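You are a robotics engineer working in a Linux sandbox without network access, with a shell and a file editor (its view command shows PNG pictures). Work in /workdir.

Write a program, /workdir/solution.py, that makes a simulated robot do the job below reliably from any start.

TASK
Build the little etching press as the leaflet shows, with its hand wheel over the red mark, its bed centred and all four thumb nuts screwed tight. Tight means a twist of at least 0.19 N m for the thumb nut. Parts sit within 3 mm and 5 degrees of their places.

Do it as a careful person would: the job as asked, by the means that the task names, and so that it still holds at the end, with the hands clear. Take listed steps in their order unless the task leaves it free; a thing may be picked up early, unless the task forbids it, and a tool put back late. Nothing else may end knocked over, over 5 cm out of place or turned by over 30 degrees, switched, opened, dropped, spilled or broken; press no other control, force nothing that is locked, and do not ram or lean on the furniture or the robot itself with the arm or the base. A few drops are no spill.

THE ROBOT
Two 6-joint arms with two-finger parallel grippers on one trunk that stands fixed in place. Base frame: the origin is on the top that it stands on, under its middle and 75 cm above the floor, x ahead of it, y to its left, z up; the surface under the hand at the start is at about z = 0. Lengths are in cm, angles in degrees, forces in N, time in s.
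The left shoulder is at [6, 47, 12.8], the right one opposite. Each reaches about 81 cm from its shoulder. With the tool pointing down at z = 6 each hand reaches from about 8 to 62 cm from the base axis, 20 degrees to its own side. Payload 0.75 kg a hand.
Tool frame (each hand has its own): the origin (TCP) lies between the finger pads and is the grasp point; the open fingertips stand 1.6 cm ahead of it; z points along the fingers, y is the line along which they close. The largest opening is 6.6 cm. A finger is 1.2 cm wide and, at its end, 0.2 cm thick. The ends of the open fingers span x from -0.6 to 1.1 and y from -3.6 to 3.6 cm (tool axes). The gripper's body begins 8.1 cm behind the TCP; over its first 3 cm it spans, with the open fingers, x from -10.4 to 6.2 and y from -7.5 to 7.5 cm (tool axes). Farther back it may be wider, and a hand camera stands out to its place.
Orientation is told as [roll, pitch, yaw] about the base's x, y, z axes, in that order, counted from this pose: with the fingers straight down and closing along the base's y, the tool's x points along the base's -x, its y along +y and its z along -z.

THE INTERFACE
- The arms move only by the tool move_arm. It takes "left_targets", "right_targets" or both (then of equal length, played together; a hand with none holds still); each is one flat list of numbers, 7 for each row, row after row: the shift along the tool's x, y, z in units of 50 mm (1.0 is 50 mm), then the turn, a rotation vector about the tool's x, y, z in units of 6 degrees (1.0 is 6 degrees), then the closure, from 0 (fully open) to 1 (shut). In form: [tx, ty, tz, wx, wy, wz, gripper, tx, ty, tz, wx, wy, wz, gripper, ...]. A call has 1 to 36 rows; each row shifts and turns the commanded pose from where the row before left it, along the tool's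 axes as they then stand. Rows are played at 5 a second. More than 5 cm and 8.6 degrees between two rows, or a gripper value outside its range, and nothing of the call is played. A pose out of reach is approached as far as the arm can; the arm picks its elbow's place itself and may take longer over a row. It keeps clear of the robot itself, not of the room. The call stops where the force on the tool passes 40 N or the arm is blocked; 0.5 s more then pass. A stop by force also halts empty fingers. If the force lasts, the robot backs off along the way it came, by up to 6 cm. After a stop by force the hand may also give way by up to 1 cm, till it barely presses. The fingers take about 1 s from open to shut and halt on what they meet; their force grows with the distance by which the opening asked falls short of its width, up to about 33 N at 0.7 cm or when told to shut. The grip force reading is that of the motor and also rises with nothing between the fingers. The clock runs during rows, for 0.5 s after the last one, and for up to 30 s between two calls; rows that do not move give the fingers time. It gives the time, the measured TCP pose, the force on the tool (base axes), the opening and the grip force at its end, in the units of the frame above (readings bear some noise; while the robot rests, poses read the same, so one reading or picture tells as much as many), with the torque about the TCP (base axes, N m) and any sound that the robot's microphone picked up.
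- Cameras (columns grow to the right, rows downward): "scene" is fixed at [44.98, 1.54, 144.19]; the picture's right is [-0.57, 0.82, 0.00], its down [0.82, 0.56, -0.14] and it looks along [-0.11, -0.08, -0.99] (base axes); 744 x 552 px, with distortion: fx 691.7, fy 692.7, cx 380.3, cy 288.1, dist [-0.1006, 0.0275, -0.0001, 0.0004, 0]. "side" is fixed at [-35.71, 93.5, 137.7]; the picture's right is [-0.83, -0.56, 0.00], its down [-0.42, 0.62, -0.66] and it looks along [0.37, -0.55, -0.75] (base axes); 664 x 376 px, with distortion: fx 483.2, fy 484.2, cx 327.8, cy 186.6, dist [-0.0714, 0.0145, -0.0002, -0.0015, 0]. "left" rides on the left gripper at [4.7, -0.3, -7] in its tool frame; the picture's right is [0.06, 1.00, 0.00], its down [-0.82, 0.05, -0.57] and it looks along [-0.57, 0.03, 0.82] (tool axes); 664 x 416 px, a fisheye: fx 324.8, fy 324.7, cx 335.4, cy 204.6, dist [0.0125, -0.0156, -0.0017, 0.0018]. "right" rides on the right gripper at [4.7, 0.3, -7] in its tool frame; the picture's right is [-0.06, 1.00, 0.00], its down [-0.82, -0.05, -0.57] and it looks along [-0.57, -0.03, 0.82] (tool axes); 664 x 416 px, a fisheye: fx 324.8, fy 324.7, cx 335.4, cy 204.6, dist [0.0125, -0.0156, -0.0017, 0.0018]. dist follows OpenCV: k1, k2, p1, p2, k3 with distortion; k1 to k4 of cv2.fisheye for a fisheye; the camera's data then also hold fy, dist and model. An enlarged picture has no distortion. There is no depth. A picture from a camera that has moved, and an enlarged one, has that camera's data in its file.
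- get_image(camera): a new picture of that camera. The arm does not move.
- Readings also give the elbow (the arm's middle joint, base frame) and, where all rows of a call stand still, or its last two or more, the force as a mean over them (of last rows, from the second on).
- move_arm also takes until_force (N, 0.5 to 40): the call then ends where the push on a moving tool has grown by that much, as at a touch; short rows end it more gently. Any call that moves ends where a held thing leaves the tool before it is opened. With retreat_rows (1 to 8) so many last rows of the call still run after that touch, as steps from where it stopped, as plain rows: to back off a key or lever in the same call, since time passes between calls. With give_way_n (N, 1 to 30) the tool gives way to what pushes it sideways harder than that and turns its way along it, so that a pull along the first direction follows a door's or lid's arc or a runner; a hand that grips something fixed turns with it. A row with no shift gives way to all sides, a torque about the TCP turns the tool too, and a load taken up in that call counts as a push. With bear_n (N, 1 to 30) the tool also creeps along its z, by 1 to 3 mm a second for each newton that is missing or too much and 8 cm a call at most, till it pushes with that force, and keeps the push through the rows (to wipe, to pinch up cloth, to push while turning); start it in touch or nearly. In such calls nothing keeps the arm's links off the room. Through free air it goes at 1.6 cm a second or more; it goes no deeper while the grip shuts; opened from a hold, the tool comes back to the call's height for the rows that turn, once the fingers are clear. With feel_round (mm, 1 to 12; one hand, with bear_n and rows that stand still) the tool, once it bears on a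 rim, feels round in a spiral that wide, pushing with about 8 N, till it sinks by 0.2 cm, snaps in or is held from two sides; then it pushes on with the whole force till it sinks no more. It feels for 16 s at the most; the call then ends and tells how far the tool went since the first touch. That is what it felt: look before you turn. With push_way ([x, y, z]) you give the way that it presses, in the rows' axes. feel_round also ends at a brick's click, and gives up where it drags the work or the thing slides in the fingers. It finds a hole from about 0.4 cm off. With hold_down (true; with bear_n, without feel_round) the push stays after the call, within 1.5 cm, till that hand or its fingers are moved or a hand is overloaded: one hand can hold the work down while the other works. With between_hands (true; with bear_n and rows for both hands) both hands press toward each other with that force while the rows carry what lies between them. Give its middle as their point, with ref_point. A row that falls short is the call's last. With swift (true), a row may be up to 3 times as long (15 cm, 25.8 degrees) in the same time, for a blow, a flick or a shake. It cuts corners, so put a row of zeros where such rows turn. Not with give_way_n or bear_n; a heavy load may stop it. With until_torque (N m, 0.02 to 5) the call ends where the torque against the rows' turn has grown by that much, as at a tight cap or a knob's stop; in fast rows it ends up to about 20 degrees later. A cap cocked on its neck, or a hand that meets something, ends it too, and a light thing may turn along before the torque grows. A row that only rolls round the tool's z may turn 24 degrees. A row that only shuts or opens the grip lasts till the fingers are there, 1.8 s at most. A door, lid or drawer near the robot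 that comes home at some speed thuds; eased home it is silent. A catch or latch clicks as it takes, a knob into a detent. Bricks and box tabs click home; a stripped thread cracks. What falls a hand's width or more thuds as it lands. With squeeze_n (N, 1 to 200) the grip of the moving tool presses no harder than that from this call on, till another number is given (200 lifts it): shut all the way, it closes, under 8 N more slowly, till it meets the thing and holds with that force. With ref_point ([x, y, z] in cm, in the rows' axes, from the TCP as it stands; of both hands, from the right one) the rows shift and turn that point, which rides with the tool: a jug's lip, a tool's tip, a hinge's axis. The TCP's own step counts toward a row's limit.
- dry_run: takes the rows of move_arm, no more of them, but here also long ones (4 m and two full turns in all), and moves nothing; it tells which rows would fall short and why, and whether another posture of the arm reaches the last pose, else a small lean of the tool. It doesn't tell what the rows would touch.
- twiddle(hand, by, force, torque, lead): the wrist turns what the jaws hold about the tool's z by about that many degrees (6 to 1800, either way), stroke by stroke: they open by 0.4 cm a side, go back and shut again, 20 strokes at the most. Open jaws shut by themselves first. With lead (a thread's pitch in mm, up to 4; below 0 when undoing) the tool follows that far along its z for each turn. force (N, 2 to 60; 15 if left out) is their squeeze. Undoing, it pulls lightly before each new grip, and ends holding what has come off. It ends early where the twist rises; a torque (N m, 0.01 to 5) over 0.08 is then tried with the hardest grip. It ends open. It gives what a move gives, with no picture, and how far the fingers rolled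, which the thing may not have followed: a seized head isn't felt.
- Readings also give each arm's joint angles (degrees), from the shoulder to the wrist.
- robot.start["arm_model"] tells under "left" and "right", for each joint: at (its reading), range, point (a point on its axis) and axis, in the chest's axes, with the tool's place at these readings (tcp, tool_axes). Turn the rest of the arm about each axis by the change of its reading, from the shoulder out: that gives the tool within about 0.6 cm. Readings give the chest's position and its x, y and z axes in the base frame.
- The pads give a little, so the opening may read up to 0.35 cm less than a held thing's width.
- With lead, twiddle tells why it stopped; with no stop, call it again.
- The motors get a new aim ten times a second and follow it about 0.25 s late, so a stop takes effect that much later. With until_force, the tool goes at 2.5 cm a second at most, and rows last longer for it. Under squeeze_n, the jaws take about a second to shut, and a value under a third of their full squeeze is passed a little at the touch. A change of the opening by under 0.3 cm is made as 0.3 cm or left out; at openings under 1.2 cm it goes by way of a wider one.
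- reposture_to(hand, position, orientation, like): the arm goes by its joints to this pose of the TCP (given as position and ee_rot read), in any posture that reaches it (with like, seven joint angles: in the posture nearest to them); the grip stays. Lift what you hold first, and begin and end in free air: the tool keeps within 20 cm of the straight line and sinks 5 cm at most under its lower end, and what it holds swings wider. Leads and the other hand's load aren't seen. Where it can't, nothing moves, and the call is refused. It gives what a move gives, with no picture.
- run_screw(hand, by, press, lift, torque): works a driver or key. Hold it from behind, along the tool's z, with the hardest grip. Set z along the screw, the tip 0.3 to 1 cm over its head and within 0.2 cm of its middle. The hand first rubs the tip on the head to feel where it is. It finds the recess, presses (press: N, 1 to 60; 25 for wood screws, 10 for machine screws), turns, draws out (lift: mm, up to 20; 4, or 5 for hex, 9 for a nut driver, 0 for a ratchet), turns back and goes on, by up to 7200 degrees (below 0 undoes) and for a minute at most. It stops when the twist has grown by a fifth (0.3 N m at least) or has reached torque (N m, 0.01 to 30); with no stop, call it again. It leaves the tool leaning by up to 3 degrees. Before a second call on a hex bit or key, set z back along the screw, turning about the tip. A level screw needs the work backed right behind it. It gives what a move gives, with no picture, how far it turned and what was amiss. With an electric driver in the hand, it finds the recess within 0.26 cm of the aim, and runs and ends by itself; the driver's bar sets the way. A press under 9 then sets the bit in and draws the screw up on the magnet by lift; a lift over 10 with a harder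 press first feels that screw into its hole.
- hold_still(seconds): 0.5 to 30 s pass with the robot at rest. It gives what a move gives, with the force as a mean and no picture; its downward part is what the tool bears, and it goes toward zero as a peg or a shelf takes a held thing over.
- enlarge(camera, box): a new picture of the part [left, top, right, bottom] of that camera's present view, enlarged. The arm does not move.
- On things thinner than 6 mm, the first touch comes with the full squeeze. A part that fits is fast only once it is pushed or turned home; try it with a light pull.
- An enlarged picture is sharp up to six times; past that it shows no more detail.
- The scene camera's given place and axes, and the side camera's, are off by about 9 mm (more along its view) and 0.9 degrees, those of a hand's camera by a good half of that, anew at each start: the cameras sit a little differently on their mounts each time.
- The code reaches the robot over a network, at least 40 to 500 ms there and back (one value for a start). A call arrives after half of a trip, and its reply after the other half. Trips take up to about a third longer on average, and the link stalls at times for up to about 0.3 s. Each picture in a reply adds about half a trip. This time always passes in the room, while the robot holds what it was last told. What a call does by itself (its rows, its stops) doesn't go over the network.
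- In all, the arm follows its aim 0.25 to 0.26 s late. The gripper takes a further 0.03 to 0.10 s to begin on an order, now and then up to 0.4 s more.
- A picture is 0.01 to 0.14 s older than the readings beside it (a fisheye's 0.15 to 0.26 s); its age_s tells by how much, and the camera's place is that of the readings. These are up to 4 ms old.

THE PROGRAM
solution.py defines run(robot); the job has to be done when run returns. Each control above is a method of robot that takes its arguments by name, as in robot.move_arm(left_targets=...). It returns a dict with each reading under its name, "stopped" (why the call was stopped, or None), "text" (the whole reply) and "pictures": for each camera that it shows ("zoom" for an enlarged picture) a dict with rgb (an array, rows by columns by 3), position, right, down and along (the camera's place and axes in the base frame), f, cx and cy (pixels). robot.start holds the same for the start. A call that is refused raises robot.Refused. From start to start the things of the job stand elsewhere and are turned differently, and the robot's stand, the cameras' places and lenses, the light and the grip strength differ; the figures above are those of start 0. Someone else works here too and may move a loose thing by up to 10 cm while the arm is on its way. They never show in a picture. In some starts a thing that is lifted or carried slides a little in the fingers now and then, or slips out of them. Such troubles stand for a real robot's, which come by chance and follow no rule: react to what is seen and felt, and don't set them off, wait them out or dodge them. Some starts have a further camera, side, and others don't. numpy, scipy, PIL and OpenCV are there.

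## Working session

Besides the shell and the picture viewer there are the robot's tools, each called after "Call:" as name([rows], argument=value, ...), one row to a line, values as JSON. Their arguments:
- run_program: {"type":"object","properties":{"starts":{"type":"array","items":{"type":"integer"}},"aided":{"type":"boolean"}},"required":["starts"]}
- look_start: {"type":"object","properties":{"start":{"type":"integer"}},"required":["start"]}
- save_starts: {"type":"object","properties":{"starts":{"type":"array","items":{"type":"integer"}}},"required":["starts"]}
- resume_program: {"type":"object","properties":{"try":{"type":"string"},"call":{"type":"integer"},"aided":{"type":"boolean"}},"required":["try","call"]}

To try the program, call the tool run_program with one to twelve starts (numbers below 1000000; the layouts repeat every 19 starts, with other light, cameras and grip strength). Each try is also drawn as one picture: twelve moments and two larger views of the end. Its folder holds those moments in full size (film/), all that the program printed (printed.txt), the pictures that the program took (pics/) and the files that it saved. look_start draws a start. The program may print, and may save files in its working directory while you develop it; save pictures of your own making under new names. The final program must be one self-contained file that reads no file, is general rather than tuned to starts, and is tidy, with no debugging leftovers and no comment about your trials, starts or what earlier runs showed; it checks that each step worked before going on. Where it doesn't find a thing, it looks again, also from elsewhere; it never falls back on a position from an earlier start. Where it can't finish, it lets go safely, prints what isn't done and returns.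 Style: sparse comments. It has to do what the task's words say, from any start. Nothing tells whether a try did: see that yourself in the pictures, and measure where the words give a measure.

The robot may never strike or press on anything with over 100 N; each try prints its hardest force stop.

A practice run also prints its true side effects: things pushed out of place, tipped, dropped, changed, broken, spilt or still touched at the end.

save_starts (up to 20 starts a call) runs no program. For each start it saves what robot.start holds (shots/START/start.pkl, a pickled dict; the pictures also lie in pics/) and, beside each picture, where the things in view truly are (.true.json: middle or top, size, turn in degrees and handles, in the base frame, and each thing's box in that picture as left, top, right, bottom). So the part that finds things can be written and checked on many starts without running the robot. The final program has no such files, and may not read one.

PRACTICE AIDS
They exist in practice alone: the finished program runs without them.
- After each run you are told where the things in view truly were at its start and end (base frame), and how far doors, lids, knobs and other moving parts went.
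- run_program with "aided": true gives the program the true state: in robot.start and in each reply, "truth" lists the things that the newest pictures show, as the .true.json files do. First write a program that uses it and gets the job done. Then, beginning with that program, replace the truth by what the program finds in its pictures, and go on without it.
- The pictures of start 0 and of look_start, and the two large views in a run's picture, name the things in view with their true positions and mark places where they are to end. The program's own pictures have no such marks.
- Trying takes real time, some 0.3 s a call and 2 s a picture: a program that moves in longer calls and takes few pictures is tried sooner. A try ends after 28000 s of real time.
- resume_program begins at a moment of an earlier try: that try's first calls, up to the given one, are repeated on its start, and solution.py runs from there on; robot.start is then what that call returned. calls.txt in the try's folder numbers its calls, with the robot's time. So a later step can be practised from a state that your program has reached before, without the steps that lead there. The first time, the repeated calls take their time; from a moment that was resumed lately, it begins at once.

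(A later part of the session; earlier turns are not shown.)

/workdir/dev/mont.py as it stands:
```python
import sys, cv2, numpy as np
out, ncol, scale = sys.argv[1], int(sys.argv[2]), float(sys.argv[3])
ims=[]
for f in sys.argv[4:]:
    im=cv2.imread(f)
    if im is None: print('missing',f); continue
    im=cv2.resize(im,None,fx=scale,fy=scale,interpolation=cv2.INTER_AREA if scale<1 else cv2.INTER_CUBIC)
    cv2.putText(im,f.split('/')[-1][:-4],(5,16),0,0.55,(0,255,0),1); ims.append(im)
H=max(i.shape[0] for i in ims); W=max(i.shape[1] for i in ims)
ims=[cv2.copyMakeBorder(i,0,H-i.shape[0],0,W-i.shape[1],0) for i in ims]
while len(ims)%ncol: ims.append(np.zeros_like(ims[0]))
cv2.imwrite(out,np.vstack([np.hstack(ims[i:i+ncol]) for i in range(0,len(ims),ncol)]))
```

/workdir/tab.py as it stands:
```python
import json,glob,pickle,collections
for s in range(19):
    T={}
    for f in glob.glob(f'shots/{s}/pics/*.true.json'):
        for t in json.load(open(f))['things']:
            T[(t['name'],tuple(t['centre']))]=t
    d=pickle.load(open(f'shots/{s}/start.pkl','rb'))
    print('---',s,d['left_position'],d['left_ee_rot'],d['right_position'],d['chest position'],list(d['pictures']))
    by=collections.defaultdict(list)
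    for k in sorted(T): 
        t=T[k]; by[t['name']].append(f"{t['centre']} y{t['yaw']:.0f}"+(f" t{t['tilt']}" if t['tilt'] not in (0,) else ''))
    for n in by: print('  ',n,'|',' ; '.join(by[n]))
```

View /workdir/pics/m.png

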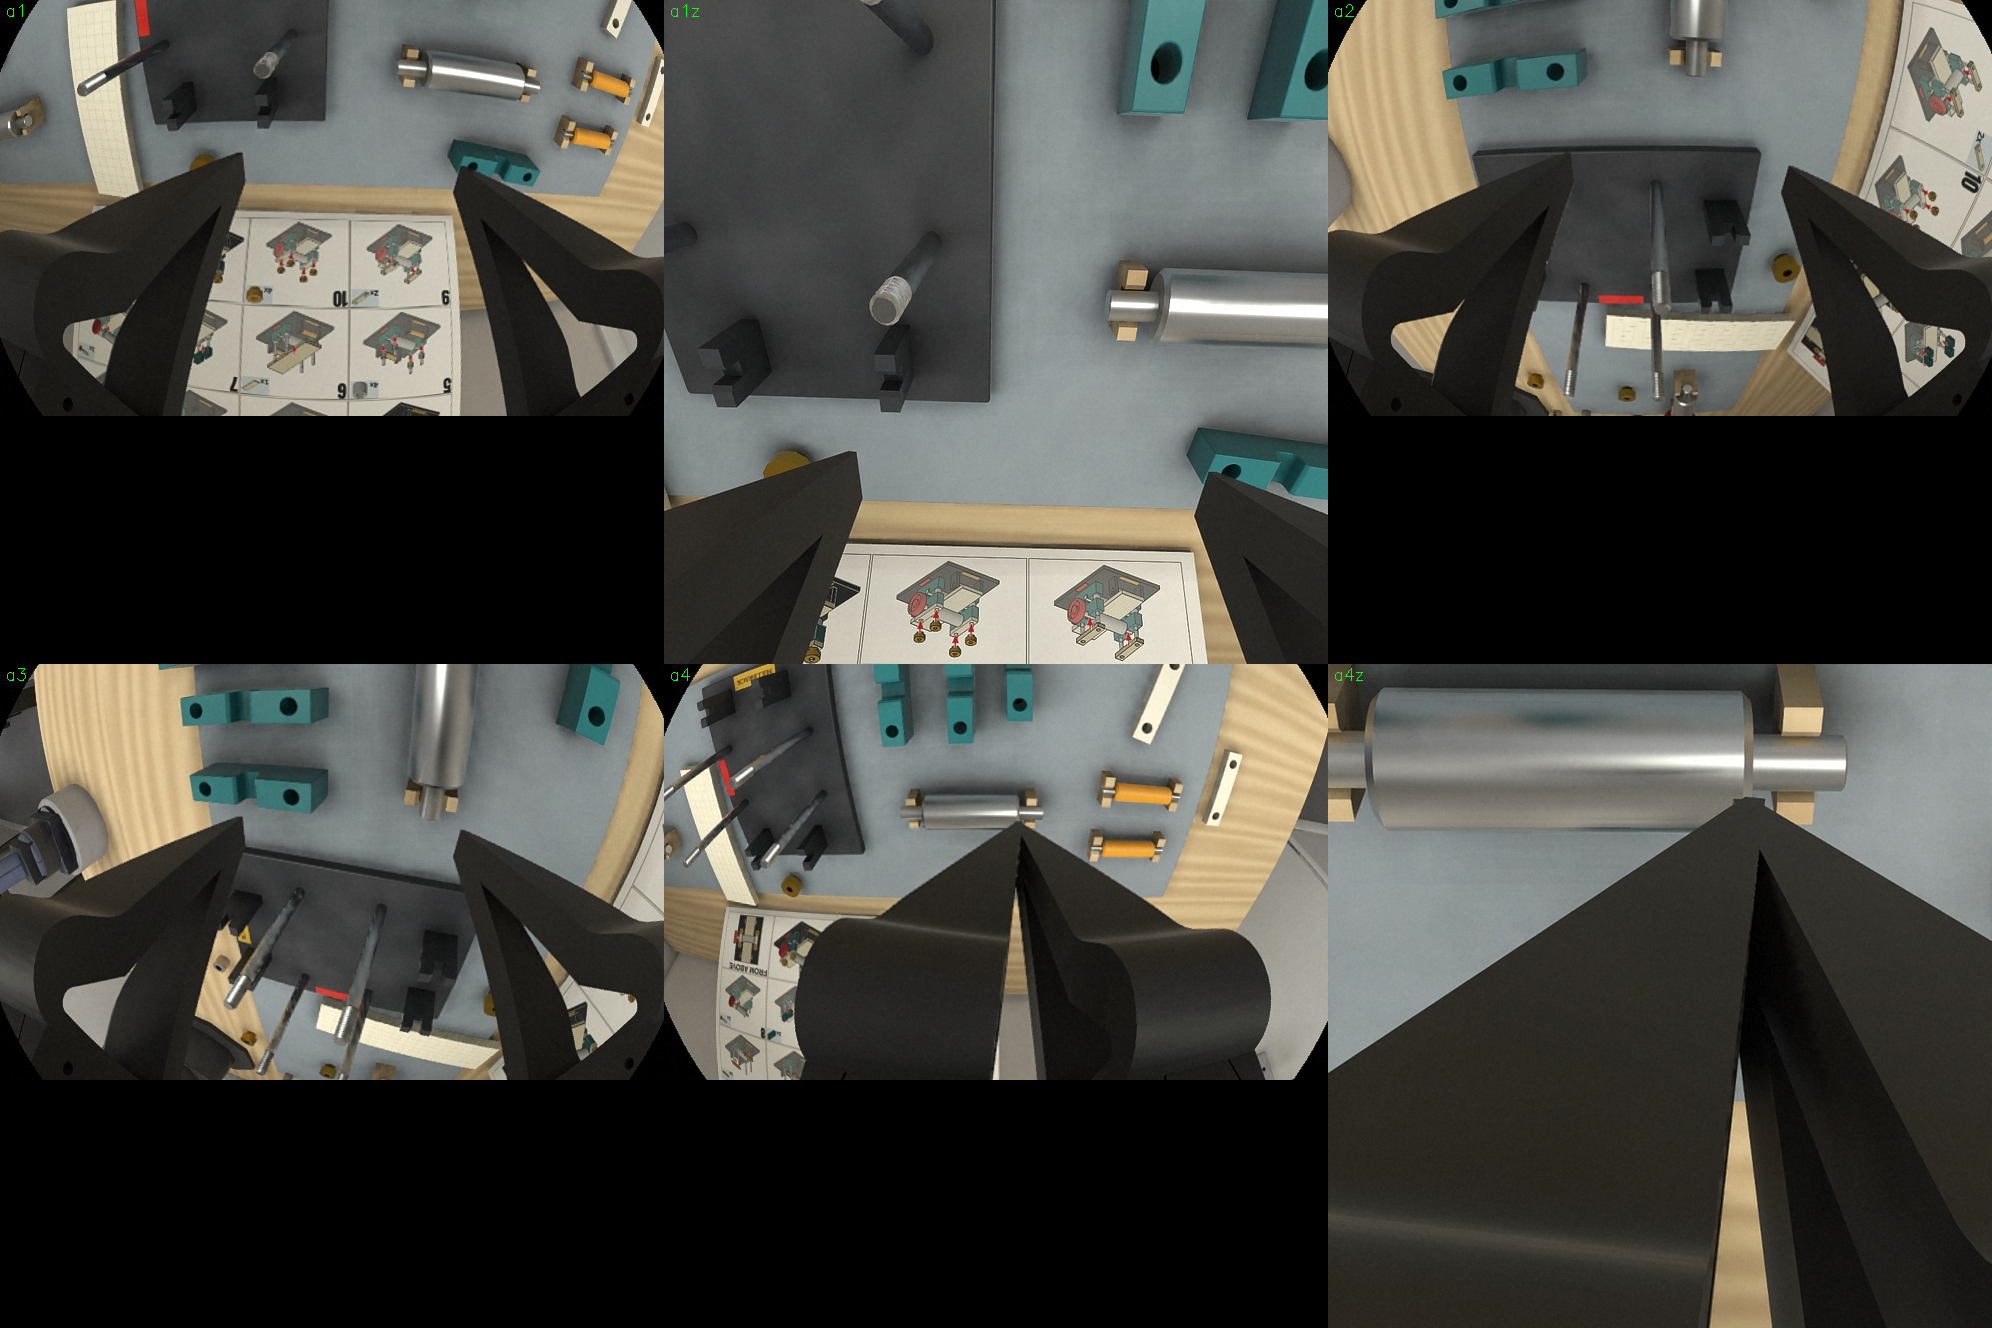

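```bash
cd /workdir; cat > dev/lib0.py <<'E'
import numpy as np, cv2, pickle, time
from scipy.spatial.transform import Rotation as Rot
np.set_printoptions(precision=2, suppress=True, linewidth=200)
R0 = np.diag([-1., 1, -1])
def rpy(r, p, y): return Rot.from_euler('xyz', [r, p, y], degrees=True).as_matrix() @ R0
def torpy(R): return Rot.from_matrix(R @ R0).as_euler('xyz', degrees=True)
def rv(R): return np.degrees(Rot.from_matrix(R).as_rotvec())
def rot(v): return cv2.Rodrigues(np.radians(np.array(v, float)))[0]
def aim(az, tilt, spin=0): return rot([0, 0, az]) @ rot([0, -tilt, 0]) @ rot([0,0,spin]) @ R0
class Kin:
    def __init__(s, start, h):
        m = start['arm_model'][h]; k = [0, 1, 3, 4, 5, 6]
        c = np.array(start['chest position'])
        s.at = np.array(m['at'])[k]; s.lim = np.array(m['range'])[k]
        s.pt = np.array(m['point'])[k] + c; s.ax = np.array(m['axis'])[k]; s.ax /= np.linalg.norm(s.ax, axis=1)[:, None]
        s.p = np.array(m['tcp']) + c; s.R = Rot.from_matrix(np.array(m['tool_axes']).T).as_matrix()
    def fk(s, q, jac=False):
        R = np.eye(3); t = np.zeros(3); P = []; A = []
        for i in range(6):
            P.append(R @ s.pt[i] + t); A.append(R @ s.ax[i])
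            Ri = rot(s.ax[i] * (q[i] - s.at[i]))
            t = t + R @ (s.pt[i] - Ri @ s.pt[i]); R = R @ Ri
        p = R @ s.p + t
        if not jac: return p, R @ s.R
        P, A = np.array(P), np.array(A)
        return p, R @ s.R, np.vstack([np.radians(np.cross(A, p - P)).T, A.T]), P
    def ik(s, p, R, q):
        q = np.array(q, float)
        for i in range(60):
            p0, Ra, J, _ = s.fk(q, True)
            e = np.r_[p - p0, rv(R @ Ra.T)]
            if np.abs(e).max() < 1e-3: return q
            d = np.linalg.solve(J.T @ J + 1e-4 * np.eye(6), J.T @ e)
            q = q + d * min(1, 15 / np.abs(d).max()); q[2] = max(q[2], 12)
        return None
class B:
    def __init__(s, robot):
        s.r = robot; s.last = robot.start; s.log = []; s.g = {'left': 0, 'right': 0}
        s.k = {h: Kin(robot.start, h) for h in s.g}
        s.cmd = {h: s.pose(h) for h in s.g}
    def pose(s, h): return np.array(s.last[h + '_position']), rpy(*s.last[h + '_ee_rot'])
    def q(s, h): return np.array(s.last[h + '_joint angles'])[[0, 1, 3, 4, 5, 6]]
    def line(s, p0, Ra, p1, Rb, step=2.5, turn=7):
        w = rv(Ra.T @ Rb)
        n = max(1, int(np.ceil(max(np.linalg.norm(p1 - p0) / step, np.linalg.norm(w) / turn))))
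        return [(p0 + (p1 - p0) * i / n, Ra @ rot(w * i / n)) for i in range(1, n + 1)]
    def play(s, h, poses, **k):
        rows = []
        for p, R in poses:
            p0, Ra = s.cmd[h]
            rows.append(list(Ra.T @ (p - p0) / 5) + list(rv(Ra.T @ R) / 6) + [s.g[h]]); s.cmd[h] = (p, R)
        for i in range(0, len(rows), 36):
            s.last = s.r.move_arm(**{h + '_targets': [float(x) for r in rows[i:i+36] for x in r]}, **k)
            if s.last['stopped']: print('STOP', s.last['stopped']); break
        for kk in s.last:
            if 'reach' in kk or 'short' in kk: print(kk, s.last[kk])
        return s.last
    def go(s, h, p, R, hold=1, step=2.5, **k):
        p = np.array(p, float)
        q = s.k[h].ik(p, R, s.q(h))
        if q is None or (q < s.k[h].lim[:,0]).any() or (q > s.k[h].lim[:,1]).any(): print('NO IK', p, q); return False
        s.play(h, s.line(*s.cmd[h], p, R, step) + [(p, R)] * hold, **k); s.show(h, 'go'); return True
    def show(s, h, m=''):
        L = s.last; p, R = s.pose(h); qc = s.k[h].ik(*s.cmd[h], s.q(h))
        print(f"{L['clock']:6.1f} {m} {p} dp{p - s.cmd[h][0]} dR{rv(R @ s.cmd[h][1].T)} F{L[h+'_wrist_force']} T{L[h+'_ft_torque']} dq{None if qc is None else s.q(h) - qc} w{L[h+'_grip_width']}")
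    def pic(s, cam, name, box=None):
        r = s.r.get_image(camera=cam) if box is None else s.r.enlarge(camera=cam, box=[int(x) for x in box])
        p = r['pictures'][cam if box is None else 'zoom']
        cv2.imwrite(name + '.png', p['rgb'][..., ::-1])
        s.log.append(dict(name=name, cam=cam, box=box, pic={k: v for k, v in p.items() if k != 'rgb'}, cmd=dict(s.cmd), read={k: v for k, v in s.last.items() if k != 'pictures'}, truth=r.get('truth')))
        pickle.dump(s.log, open('log.pkl', 'wb'))
        return p
def project(c, P):
    P = np.atleast_2d(P) - c['position']; X = P @ np.array([c['right'], c['down'], c['along']]).T
    if c.get('model') == 'fisheye':
        r = np.hypot(X[:, 0], X[:, 1]) + 1e-12; t = np.arctan2(r, X[:, 2]); k = c['dist']
        u = X[:, :2] * (t * (1 + t**2 * (k[0] + t**2 * (k[1] + t**2 * (k[2] + t**2 * k[3])))) / r)[:, None]
    else:
        u = X[:, :2] / X[:, 2:]
        if 'dist' in c:
            k = c['dist']; r2 = (u**2).sum(1); u = u * (1 + k[0] * r2 + k[1] * r2**2)[:, None]
    return u * [c['f'], c.get('fy', c['f'])] + [c['cx'], c['cy']]
E
cat dev/lib0.py > solution.py; cat >> solution.py <<'E'
def run(robot):
    b = B(robot)
    sc = robot.start['pictures']['scene']
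    u = project(sc, [35, -5, 4])[0]
    b.pic('scene', 's0', [u[0]-80, u[1]-60, u[0]+80, u[1]+60])
    sc = robot.start['pictures']['side']
    u = project(sc, [35, -5, 4])[0]
    b.pic('side', 's1', [u[0]-70, u[1]-50, u[0]+70, u[1]+50])
    h = 'right'
    views = [([40,-12,20],20,0), ([41,-6,19],0,0), ([35,-4,19],60,0), ([30,-8,17],60,15), ([26,-16,14],55,25), ([33,-19,12],80,25),([24,-5,16],0,10), ([22,-5,10],0,30), ([20,-18,12],45,30)]
    for i, (p, az, t) in enumerate(views):
        if not b.go(h, p, aim(az, t), hold=2): continue
        c = b.pic(h, f'v{i}')
        u = project(c, [35, -5, 4])[0]; u = np.clip(u, [150,150], [514,266]);
        z = b.pic(h, f'v{i}z', [u[0]-150, u[1]-150, u[0]+150, u[1]+150])
        print({k: v for k, v in z.items() if k != 'rgb'}, u)
    b.go(h, [25,-25,20], aim(0,0))
    b.go(h, [38,-40,12], aim(0,0))
    b.pic(h, 't0'); b.pic(h, 't0z', [200,0,500,208])
    b.go(h, [26,-44,8], aim(0,0))
    b.pic(h, 't1'); b.pic(h, 't1z', [200,0,500,208])
E
```

```text
(no output)
```

Call:
run_program(starts=[8], aided=true)

```text
start 8: the program ran to its end; ended at 35 s after 36 calls; force stops 0; side effects: none; picture: runs/004_start8/film.png
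truly, at the start (base frame, cm): bearing block middle [27.3, 6.5, 2.3], turned -90.0 degrees; bearing block middle [27.3, 11.5, 2.3], turned -90.0 degrees; bearing block middle [25.6, 15.5, 2.3], turned -88.0 degrees; bearing block middle [45.6, 16.3, 2.3], turned 174.0 degrees; lower press roller middle [37.9, 12.0, 2.6], turned -180.0 degrees; thin bed roller middle [35.8, 27.0, 2.0], turned -180.0 degrees; thin bed roller middle [41.8, 27.0, 2.0], turned -180.0 degrees; spacer sleeve middle [18.6, -8.5, 0.7], turned -165.0 degrees; spacer sleeve middle [18.6, -15.9, 0.7], turned 171.0 degrees; spacer sleeve middle [24.3, -46.3, 1.5], turned -138.0 degrees; spacer sleeve middle [18.2, -50.0, 0.7], turned -130.0 degrees; press bed middle [40.8, -19.9, 1.4], turned -97.0 degrees; top press roller middle [39.9, -36.6, 3.9], turned -180.0 degrees; bridge bar middle [35.0, 37.2, 0.5], turned 90.0 degrees; bridge bar middle [27.0, 27.0, 1.3], turned -105.0 degrees; thumb nut middle [47.3, -10.0, 1.7], turned 160.0 degrees
truly, at the end (base frame, cm): bearing block middle [27.3, 6.5, 2.3], turned -90.0 degrees; bearing block middle [27.3, 11.5, 2.3], turned -90.0 degrees; bearing block middle [25.6, 15.5, 2.3], turned -88.0 degrees; bearing block middle [45.6, 16.3, 2.3], turned 174.0 degrees; lower press roller middle [37.9, 12.0, 2.6], turned -180.0 degrees; thin bed roller middle [35.8, 27.0, 2.0], turned -180.0 degrees; thin bed roller middle [41.8, 27.0, 2.0], turned -180.0 degrees; spacer sleeve middle [18.6, -8.5, 0.7], turned -165.0 degrees; spacer sleeve middle [18.6, -15.9, 0.7], turned 171.0 degrees; spacer sleeve middle [24.3, -46.3, 1.5], turned -138.0 degrees; spacer sleeve middle [18.2, -50.0, 0.7], turned -130.0 degrees; press bed middle [40.8, -19.9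, 1.4], turned -97.0 degrees; top press roller middle [39.9, -36.6, 3.9], turned -180.0 degrees; bridge bar middle [35.0, 37.2, 0.5], turned 90.0 degrees; bridge bar middle [27.0, 27.0, 1.3], turned -105.0 degrees; thumb nut middle [47.3, -10.0, 1.7], turned 160.0 degrees
3, -0.66]), 'f': 555.4, 'cx': 430.1, 'cy': 471.8, 'age_s': 0.248} [298.18 150.  ]
  14.4 go [ 26.12 -15.99  13.44] dp[ 0.12  0.01 -0.56] dR[-1.31 -0.31  0.24] F[1.7, 2.2, 0.7] T[0.01, 0.04, 0.01] dq[ 0.39  1.06 -0.16 -1.36  0.1   0.73] w6.6
{'position': array([ 21.7 , -21.6 ,  17.78]), 'right': array([-0.79,  0.61,  0.01]), 'down': array([0.32, 0.4 , 0.86]), 'along': array([ 0.53,  0.68, -0.51]), 'f': 605.1, 'cx': 345.9, 'cy': 367.0, 'age_s': 0.249} [330.63 191.93]
  16.6 go [ 32.76 -19.24  11.74] dp[-0.24 -0.24 -0.26] dR[-0.82 -0.04  0.22] F[-2.5, -1.4, -1.5] T[0.0, 0.0, -0.02] dq[ 0.26 -0.17  0.5  -0.92  0.07  0.56] w6.6
{'position': array([ 31.26, -26.15,  16.14]), 'right': array([-0.97,  0.22,  0.02]), 'down': array([0.13, 0.49, 0.86]), 'along': array([ 0.18,  0.84, -0.51]), 'f': 607.4, 'cx': 304.3, 'cy': 315.2, 'age_s': 0.227} [346.25 211.42]
  20.5 go [24.29 -5.5  15.47] dp[ 0.29 -0.5  -0.53] dR[-1.28 -0.5   0.17] F[-0.7, -2.8, -1.3] T[0.02, -0.03, 0.08] dq[-0.2   0.09  0.82 -0.93  0.02 -0.18] w6.6
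{'position': array([18.34, -5.02, 21.41]), 'right': array([ 0.06,  1.  , -0.01]), 'down': array([ 0.7 , -0.03,  0.72]), 'along': array([ 0.71, -0.05, -0.7 ]), 'f': 603.2, 'cx': 293.7, 'cy': 364.7, 'age_s': 0.23} [350.95 192.99]
  22.8 go [22.45 -5.24  9.82] dp[ 0.45 -0.24 -0.18] dR[-0.69 -0.5   0.1 ] F[0.3, 0.0, 1.5] T[-0.04, 0.03, 0.01] dq[-0.45  0.25  0.22 -0.57  0.09 -0.34] w6.6
{'position': array([14.82, -4.86, 13.39]), 'right': array([0.05, 1.  , 0.02]), 'down': array([ 0.41, -0.04,  0.91]), 'along': array([ 0.91, -0.04, -0.41]), 'f': 608.1, 'cx': 307.0, 'cy': 343.8, 'age_s': 0.241} [345.63 200.54]
  25.8 go [ 20.04 -18.01  11.77] dp[ 0.04 -0.01 -0.23] dR[-1.05 -0.92 -0.1 ] F[0.0, 3.0, -0.6] T[-0.04, 0.03, -0.03] dq[ 0.76  0.64 -0.11 -2.17  0.64  1.86] w6.6
{'position': array([ 14.38, -23.05,  15.36]), 'right': array([-0.67,  0.74,  0.01]), 'down': array([0.32, 0.28, 0.91]), 'along': array([ 0.67,  0.61, -0.42]), 'f': 606.1, 'cx': 346.0, 'cy': 299.8, 'age_s': 0.225} [330.73 217.82]
  28.8 go [ 24.73 -25.12  19.71] dp[-0.27 -0.12 -0.29] dR[-1.2  -0.51  0.79] F[-2.1, -1.5, -1.7] T[0.04, -0.05, 0.02] dq[ 0.93 -0.01  0.56 -1.13  0.    0.28] w6.6
  31.5 go [ 37.59 -40.04  12.05] dp[-0.41 -0.04  0.05] dR[-0.5 -0.   0.1] F[-3.3, -0.4, 0.1] T[-0.06, 0.04, 0.03] dq[ 0.37 -0.74  0.76 -0.51  0.13  0.42] w6.6
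  34.1 go [ 26.1  -43.9    8.01] dp[0.1  0.1  0.01] dR[-0.3 -0.4  0.2] F[1.4, 0.9, -1.1] T[-0.05, 0.04, -0.03] dq[ 0.58 -0.11 -0.   -0.41 -0.35  0.64] w6.6
```

```bash
cd /workdir; R=runs/004_start8; python3 dev/mont.py pics/m.png 3 1 $R/s0.png $R/v0z.png $R/v3z.png $R/v4z.png $R/v6z.png $R/v7z.png  $R/v8z.png $R/t0z.png $R/t1z.png
```

```text
(no output)
```

View /workdir/pics/m.png

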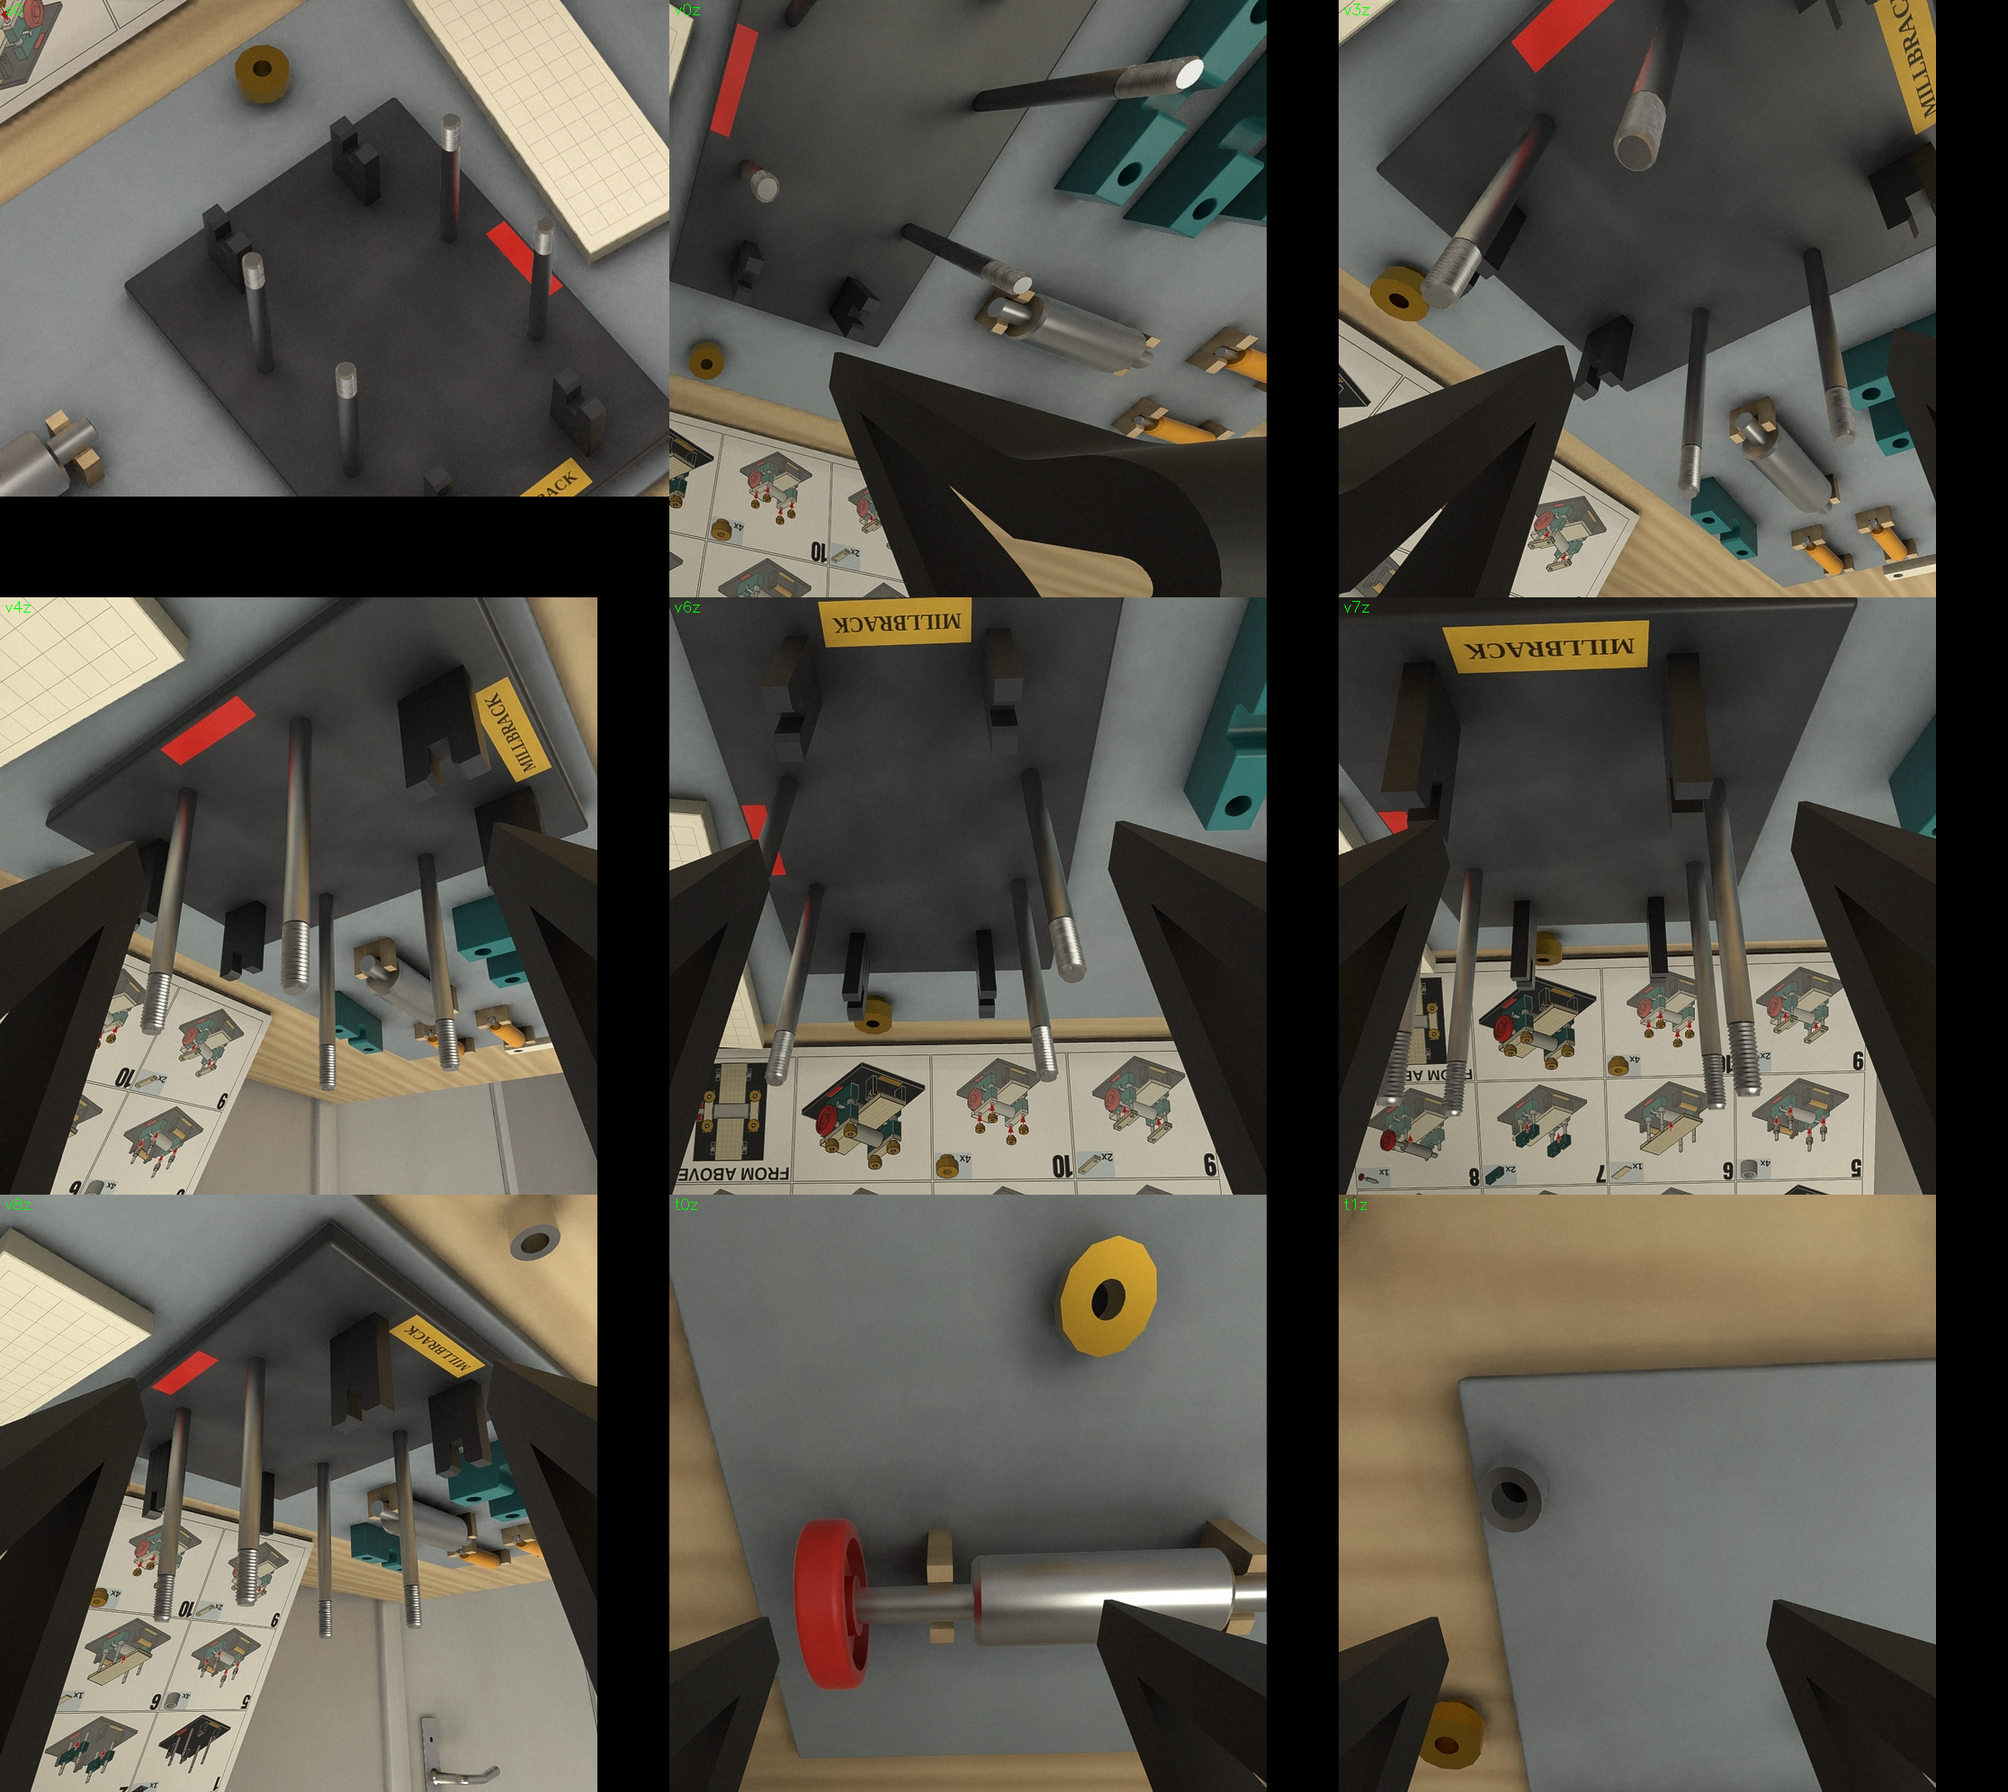

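```bash
cd /workdir; cat > dev/ba0.py <<'E'
import sys; sys.path.insert(0,'dev')
from lib0 import *
from scipy.optimize import least_squares
log={e['name']:e for e in pickle.load(open('runs/004_start8/log.pkl','rb'))}
S=2232/2039
off={'v3z':(2,0),'v4z':(0,1),'v6z':(1,1),'v7z':(2,1),'v8z':(0,2),'s0':(0,0),'v0z':(1,0)}
obs={
'v4z':dict(tmm=(301,1000),bmm=(305,735),tpm=(156,1043),bpm=(191,806),tpp=(333,1103),bpp=(332,911),tmp=(457,1081),bmp=(433,872),rmm=(241,707),rmp=(260,726),rpp=(183,777),rpm=(163,760),ymm=(516,688),ymp=(560,780),ypp=(524,794),ypm=(483,702),cpm=(49,835),cmp=(596,838)),
'v6z':dict(ymm=(831,611),ymp=(987,607),ypp=(986,652),ypm=(839,657),tmp=(1090,986),bmp=(1045,787),tpp=(1063,1089),bpp=(1035,897),tpm=(788,1094),bpm=(829,903),bmm=(802,793)),
'v7z':dict(ymm=(1465,638),ymp=(1674,630),ypp=(1673,677),ypm=(1481,684),tmp=(1775,1107),tpp=(1743,1122),tpm=(1476,1128),tmm=(1413,1115),bpp=(1722,881),bpm=(1498,886)),
'v8z':dict(rmm=(202,1372),rmp=(221,1382),rpp=(173,1416),rpm=(154,1408),ymm=(422,1336),ymp=(493,1386),ypp=(470,1400),ypm=(395,1351),tmm=(251,1624),bmm=(260,1383),tpm=(165,1642),bpm=(186,1434),tpp=(331,1660),bpp=(328,1488),tmp=(421,1649),bmp=(406,1457),cpp=(284,1522)),
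'v3z':dict(tmm=(1660,155),tpm=(1463,298),bpm=(1568,124),tpp=(1714,498),bpp=(1726,317),tmp=(1874,443),bmp=(1840,259),rpm=(1535,42),rpp=(1560,74),cpm=(1399,172),cpp=(1652,397)),
's0':dict(tpm=(458,124),bpm=(456,238),tmm=(554,229),bmm=(545,339),tpp=(257,265),bpp=(269,372),tmp=(351,376),bmp=(357,478),cpm=(402,100),cpp=(128,289),rpm=(511,225),rpp=(495,237),rmm=(571,291),ypm=(581,465),ymm=(602,489)),
}
names=['px','py','H','cx','cy','rx','ry0','ry1','yx0','yx1','yy']
g0=[3,4.5,10,10,7.5,2,-7,-6,-9.5,-8,2.5]
def pt(k,g):
    g=dict(zip(names,g)); a,b=[1 if c=='p' else -1 for c in k[1:]]
    if k[0]=='t': return [a*g['px'],b*g['py'],g['H']]
    if k[0]=='b': return [a*g['px'],b*g['py'],0]
    if k[0]=='c': return [a*g['cx'],b*g['cy'],0]
    if k[0]=='r': return [a*g['rx'],g['ry1'] if b>0 else g['ry0'],0]
    if k[0]=='y': return [g['yx1'] if a>0 else g['yx0'],b*g['yy'],0]
V=list(obs)
def res(x,pr=False):
    g=x[:11]; o=x[11:14]; out=[]
    for i,v in enumerate(V):
        d=x[14+6*i:20+6*i]; c=dict(log[v]['pic']); R=rot(d[3:])
        c['position']=c['position']+d[:3]
        for k in('right','down','along'): c[k]=R@c[k]
        r=[]
        for k,u in obs[v].items():
            u=np.array(u)*S-[off[v][0]*744,off[v][1]*664]
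            r+=list(project(c,np.array(pt(k,g))+o)[0]-u)
        if pr: print(v,d,np.abs(r).max().round(1))
        out+=r; out+=list(d[:3]/1.0)+list(d[3:]/5)
    return np.array(out)
x=least_squares(res,np.r_[g0,35,-5,1.8,np.zeros(6*len(V))],loss='soft_l1').x
print(dict(zip(names,x[:11].round(2))),x[11:14]); res(x,True)
E
python3 dev/ba0.py
```

```text
{'px': np.float64(2.98), 'py': np.float64(4.98), 'H': np.float64(10.14), 'cx': np.float64(9.77), 'cy': np.float64(7.34), 'rx': np.float64(1.99), 'ry0': np.float64(-7.26), 'ry1': np.float64(-6.28), 'yx0': np.float64(-9.64), 'yx1': np.float64(-8.29), 'yy': np.float64(2.49)} [33.37 -6.26  1.84]
v4z [ 0.17 -0.27  0.    0.88 -1.47  1.1 ] 7.6
v6z [-0.24  0.18  0.14  0.63 -1.28  1.34] 3.0
v7z [-0.37  0.29 -0.01  0.05 -0.52  1.34] 2.1
v8z [-0.   -0.24 -0.01  0.9  -0.97  1.6 ] 5.1
v3z [ 0.1  -0.32  0.08  1.17 -1.71  1.11] 2.9
s0 [ 0.33  0.37 -0.2  -1.07 -1.01  0.6 ] 1.6
```

```bash
cd /workdir
cat dev/lib0.py > solution.py; cat >> solution.py <<'E'
def run(robot):
    b = B(robot); rng = np.random.default_rng(1)
    C = np.array([33.3, -6.3 if robot.start['truth'] and any(t['name']=='lower press roller' and t['centre'][1] < 14 for t in robot.start['truth']) else -1.3, 4])
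    b.go('left', [30, 35, 22], aim(0, 0)); b.go('right', [30, -35, 22], aim(0, 0))
    for h, sg in (('left', 1), ('right', -1)):
        b.pic(h, h[0] + 'home'); b.pic(h, h[0] + 'homez', [200, 120, 480, 400])
        n = 0
        while n < 26:
            az = rng.uniform(-100, 30) * sg; tilt = rng.uniform(0, 35); sp = rng.uniform(-30, 30) if n % 3 == 0 else 0
            R = aim(az, tilt, sp)
            view = R @ np.array([-0.3, rng.uniform(-.2,.2), 0.95]); view /= np.linalg.norm(view)
            p = C - view * rng.uniform(18, 32) - R @ [4.7, 0, -7]
            if p[2] < 16.5 or p[0] < 15: continue
            ok = True; q = b.q(h)
            for pp, RR in b.line(*b.cmd[h], p, R):
                q = b.k[h].ik(pp, RR, q)
                if q is None or (q < b.k[h].lim[:,0] + 4).any() or (q > b.k[h].lim[:,1] - 4).any() or q[2] < 25 or abs(q[4]) < 20: ok = False; break
            if not ok: continue
            b.go(h, p, R, hold=2); b.pic(h, f'{h[0]}{n:02d}'); n += 1
        p = np.array([30, C[1] + 7 * sg, 17.]); R = aim(-30 * sg, 10)
        b.go(h, p, R); q0 = b.k[h].ik(p, R, b.q(h))
        for i, d in enumerate([[1,1,1,1,1,1],[-1,-1,-1,-1,-1,-1],[1,-1,1,-1,1,-1],[-1,1,-1,1,-1,1],[1,1,-1,-1,1,1],[-1,-1,1,1,-1,-1]]):
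            d = np.array(d) * np.array([1.5, 1.2, 1.5, 2.5, 2.5, 3])
            b.play(h, [b.k[h].fk(q0 + d * a) for a in (1, 1, 1, 0.5, 0, 0, 0)]); b.show(h, 'hy')
            b.pic(h, f'{h[0]}h{i}')
        b.go(h, [30, 35 * sg, 22], aim(0, 0))
E
```

```text
(no output)
```

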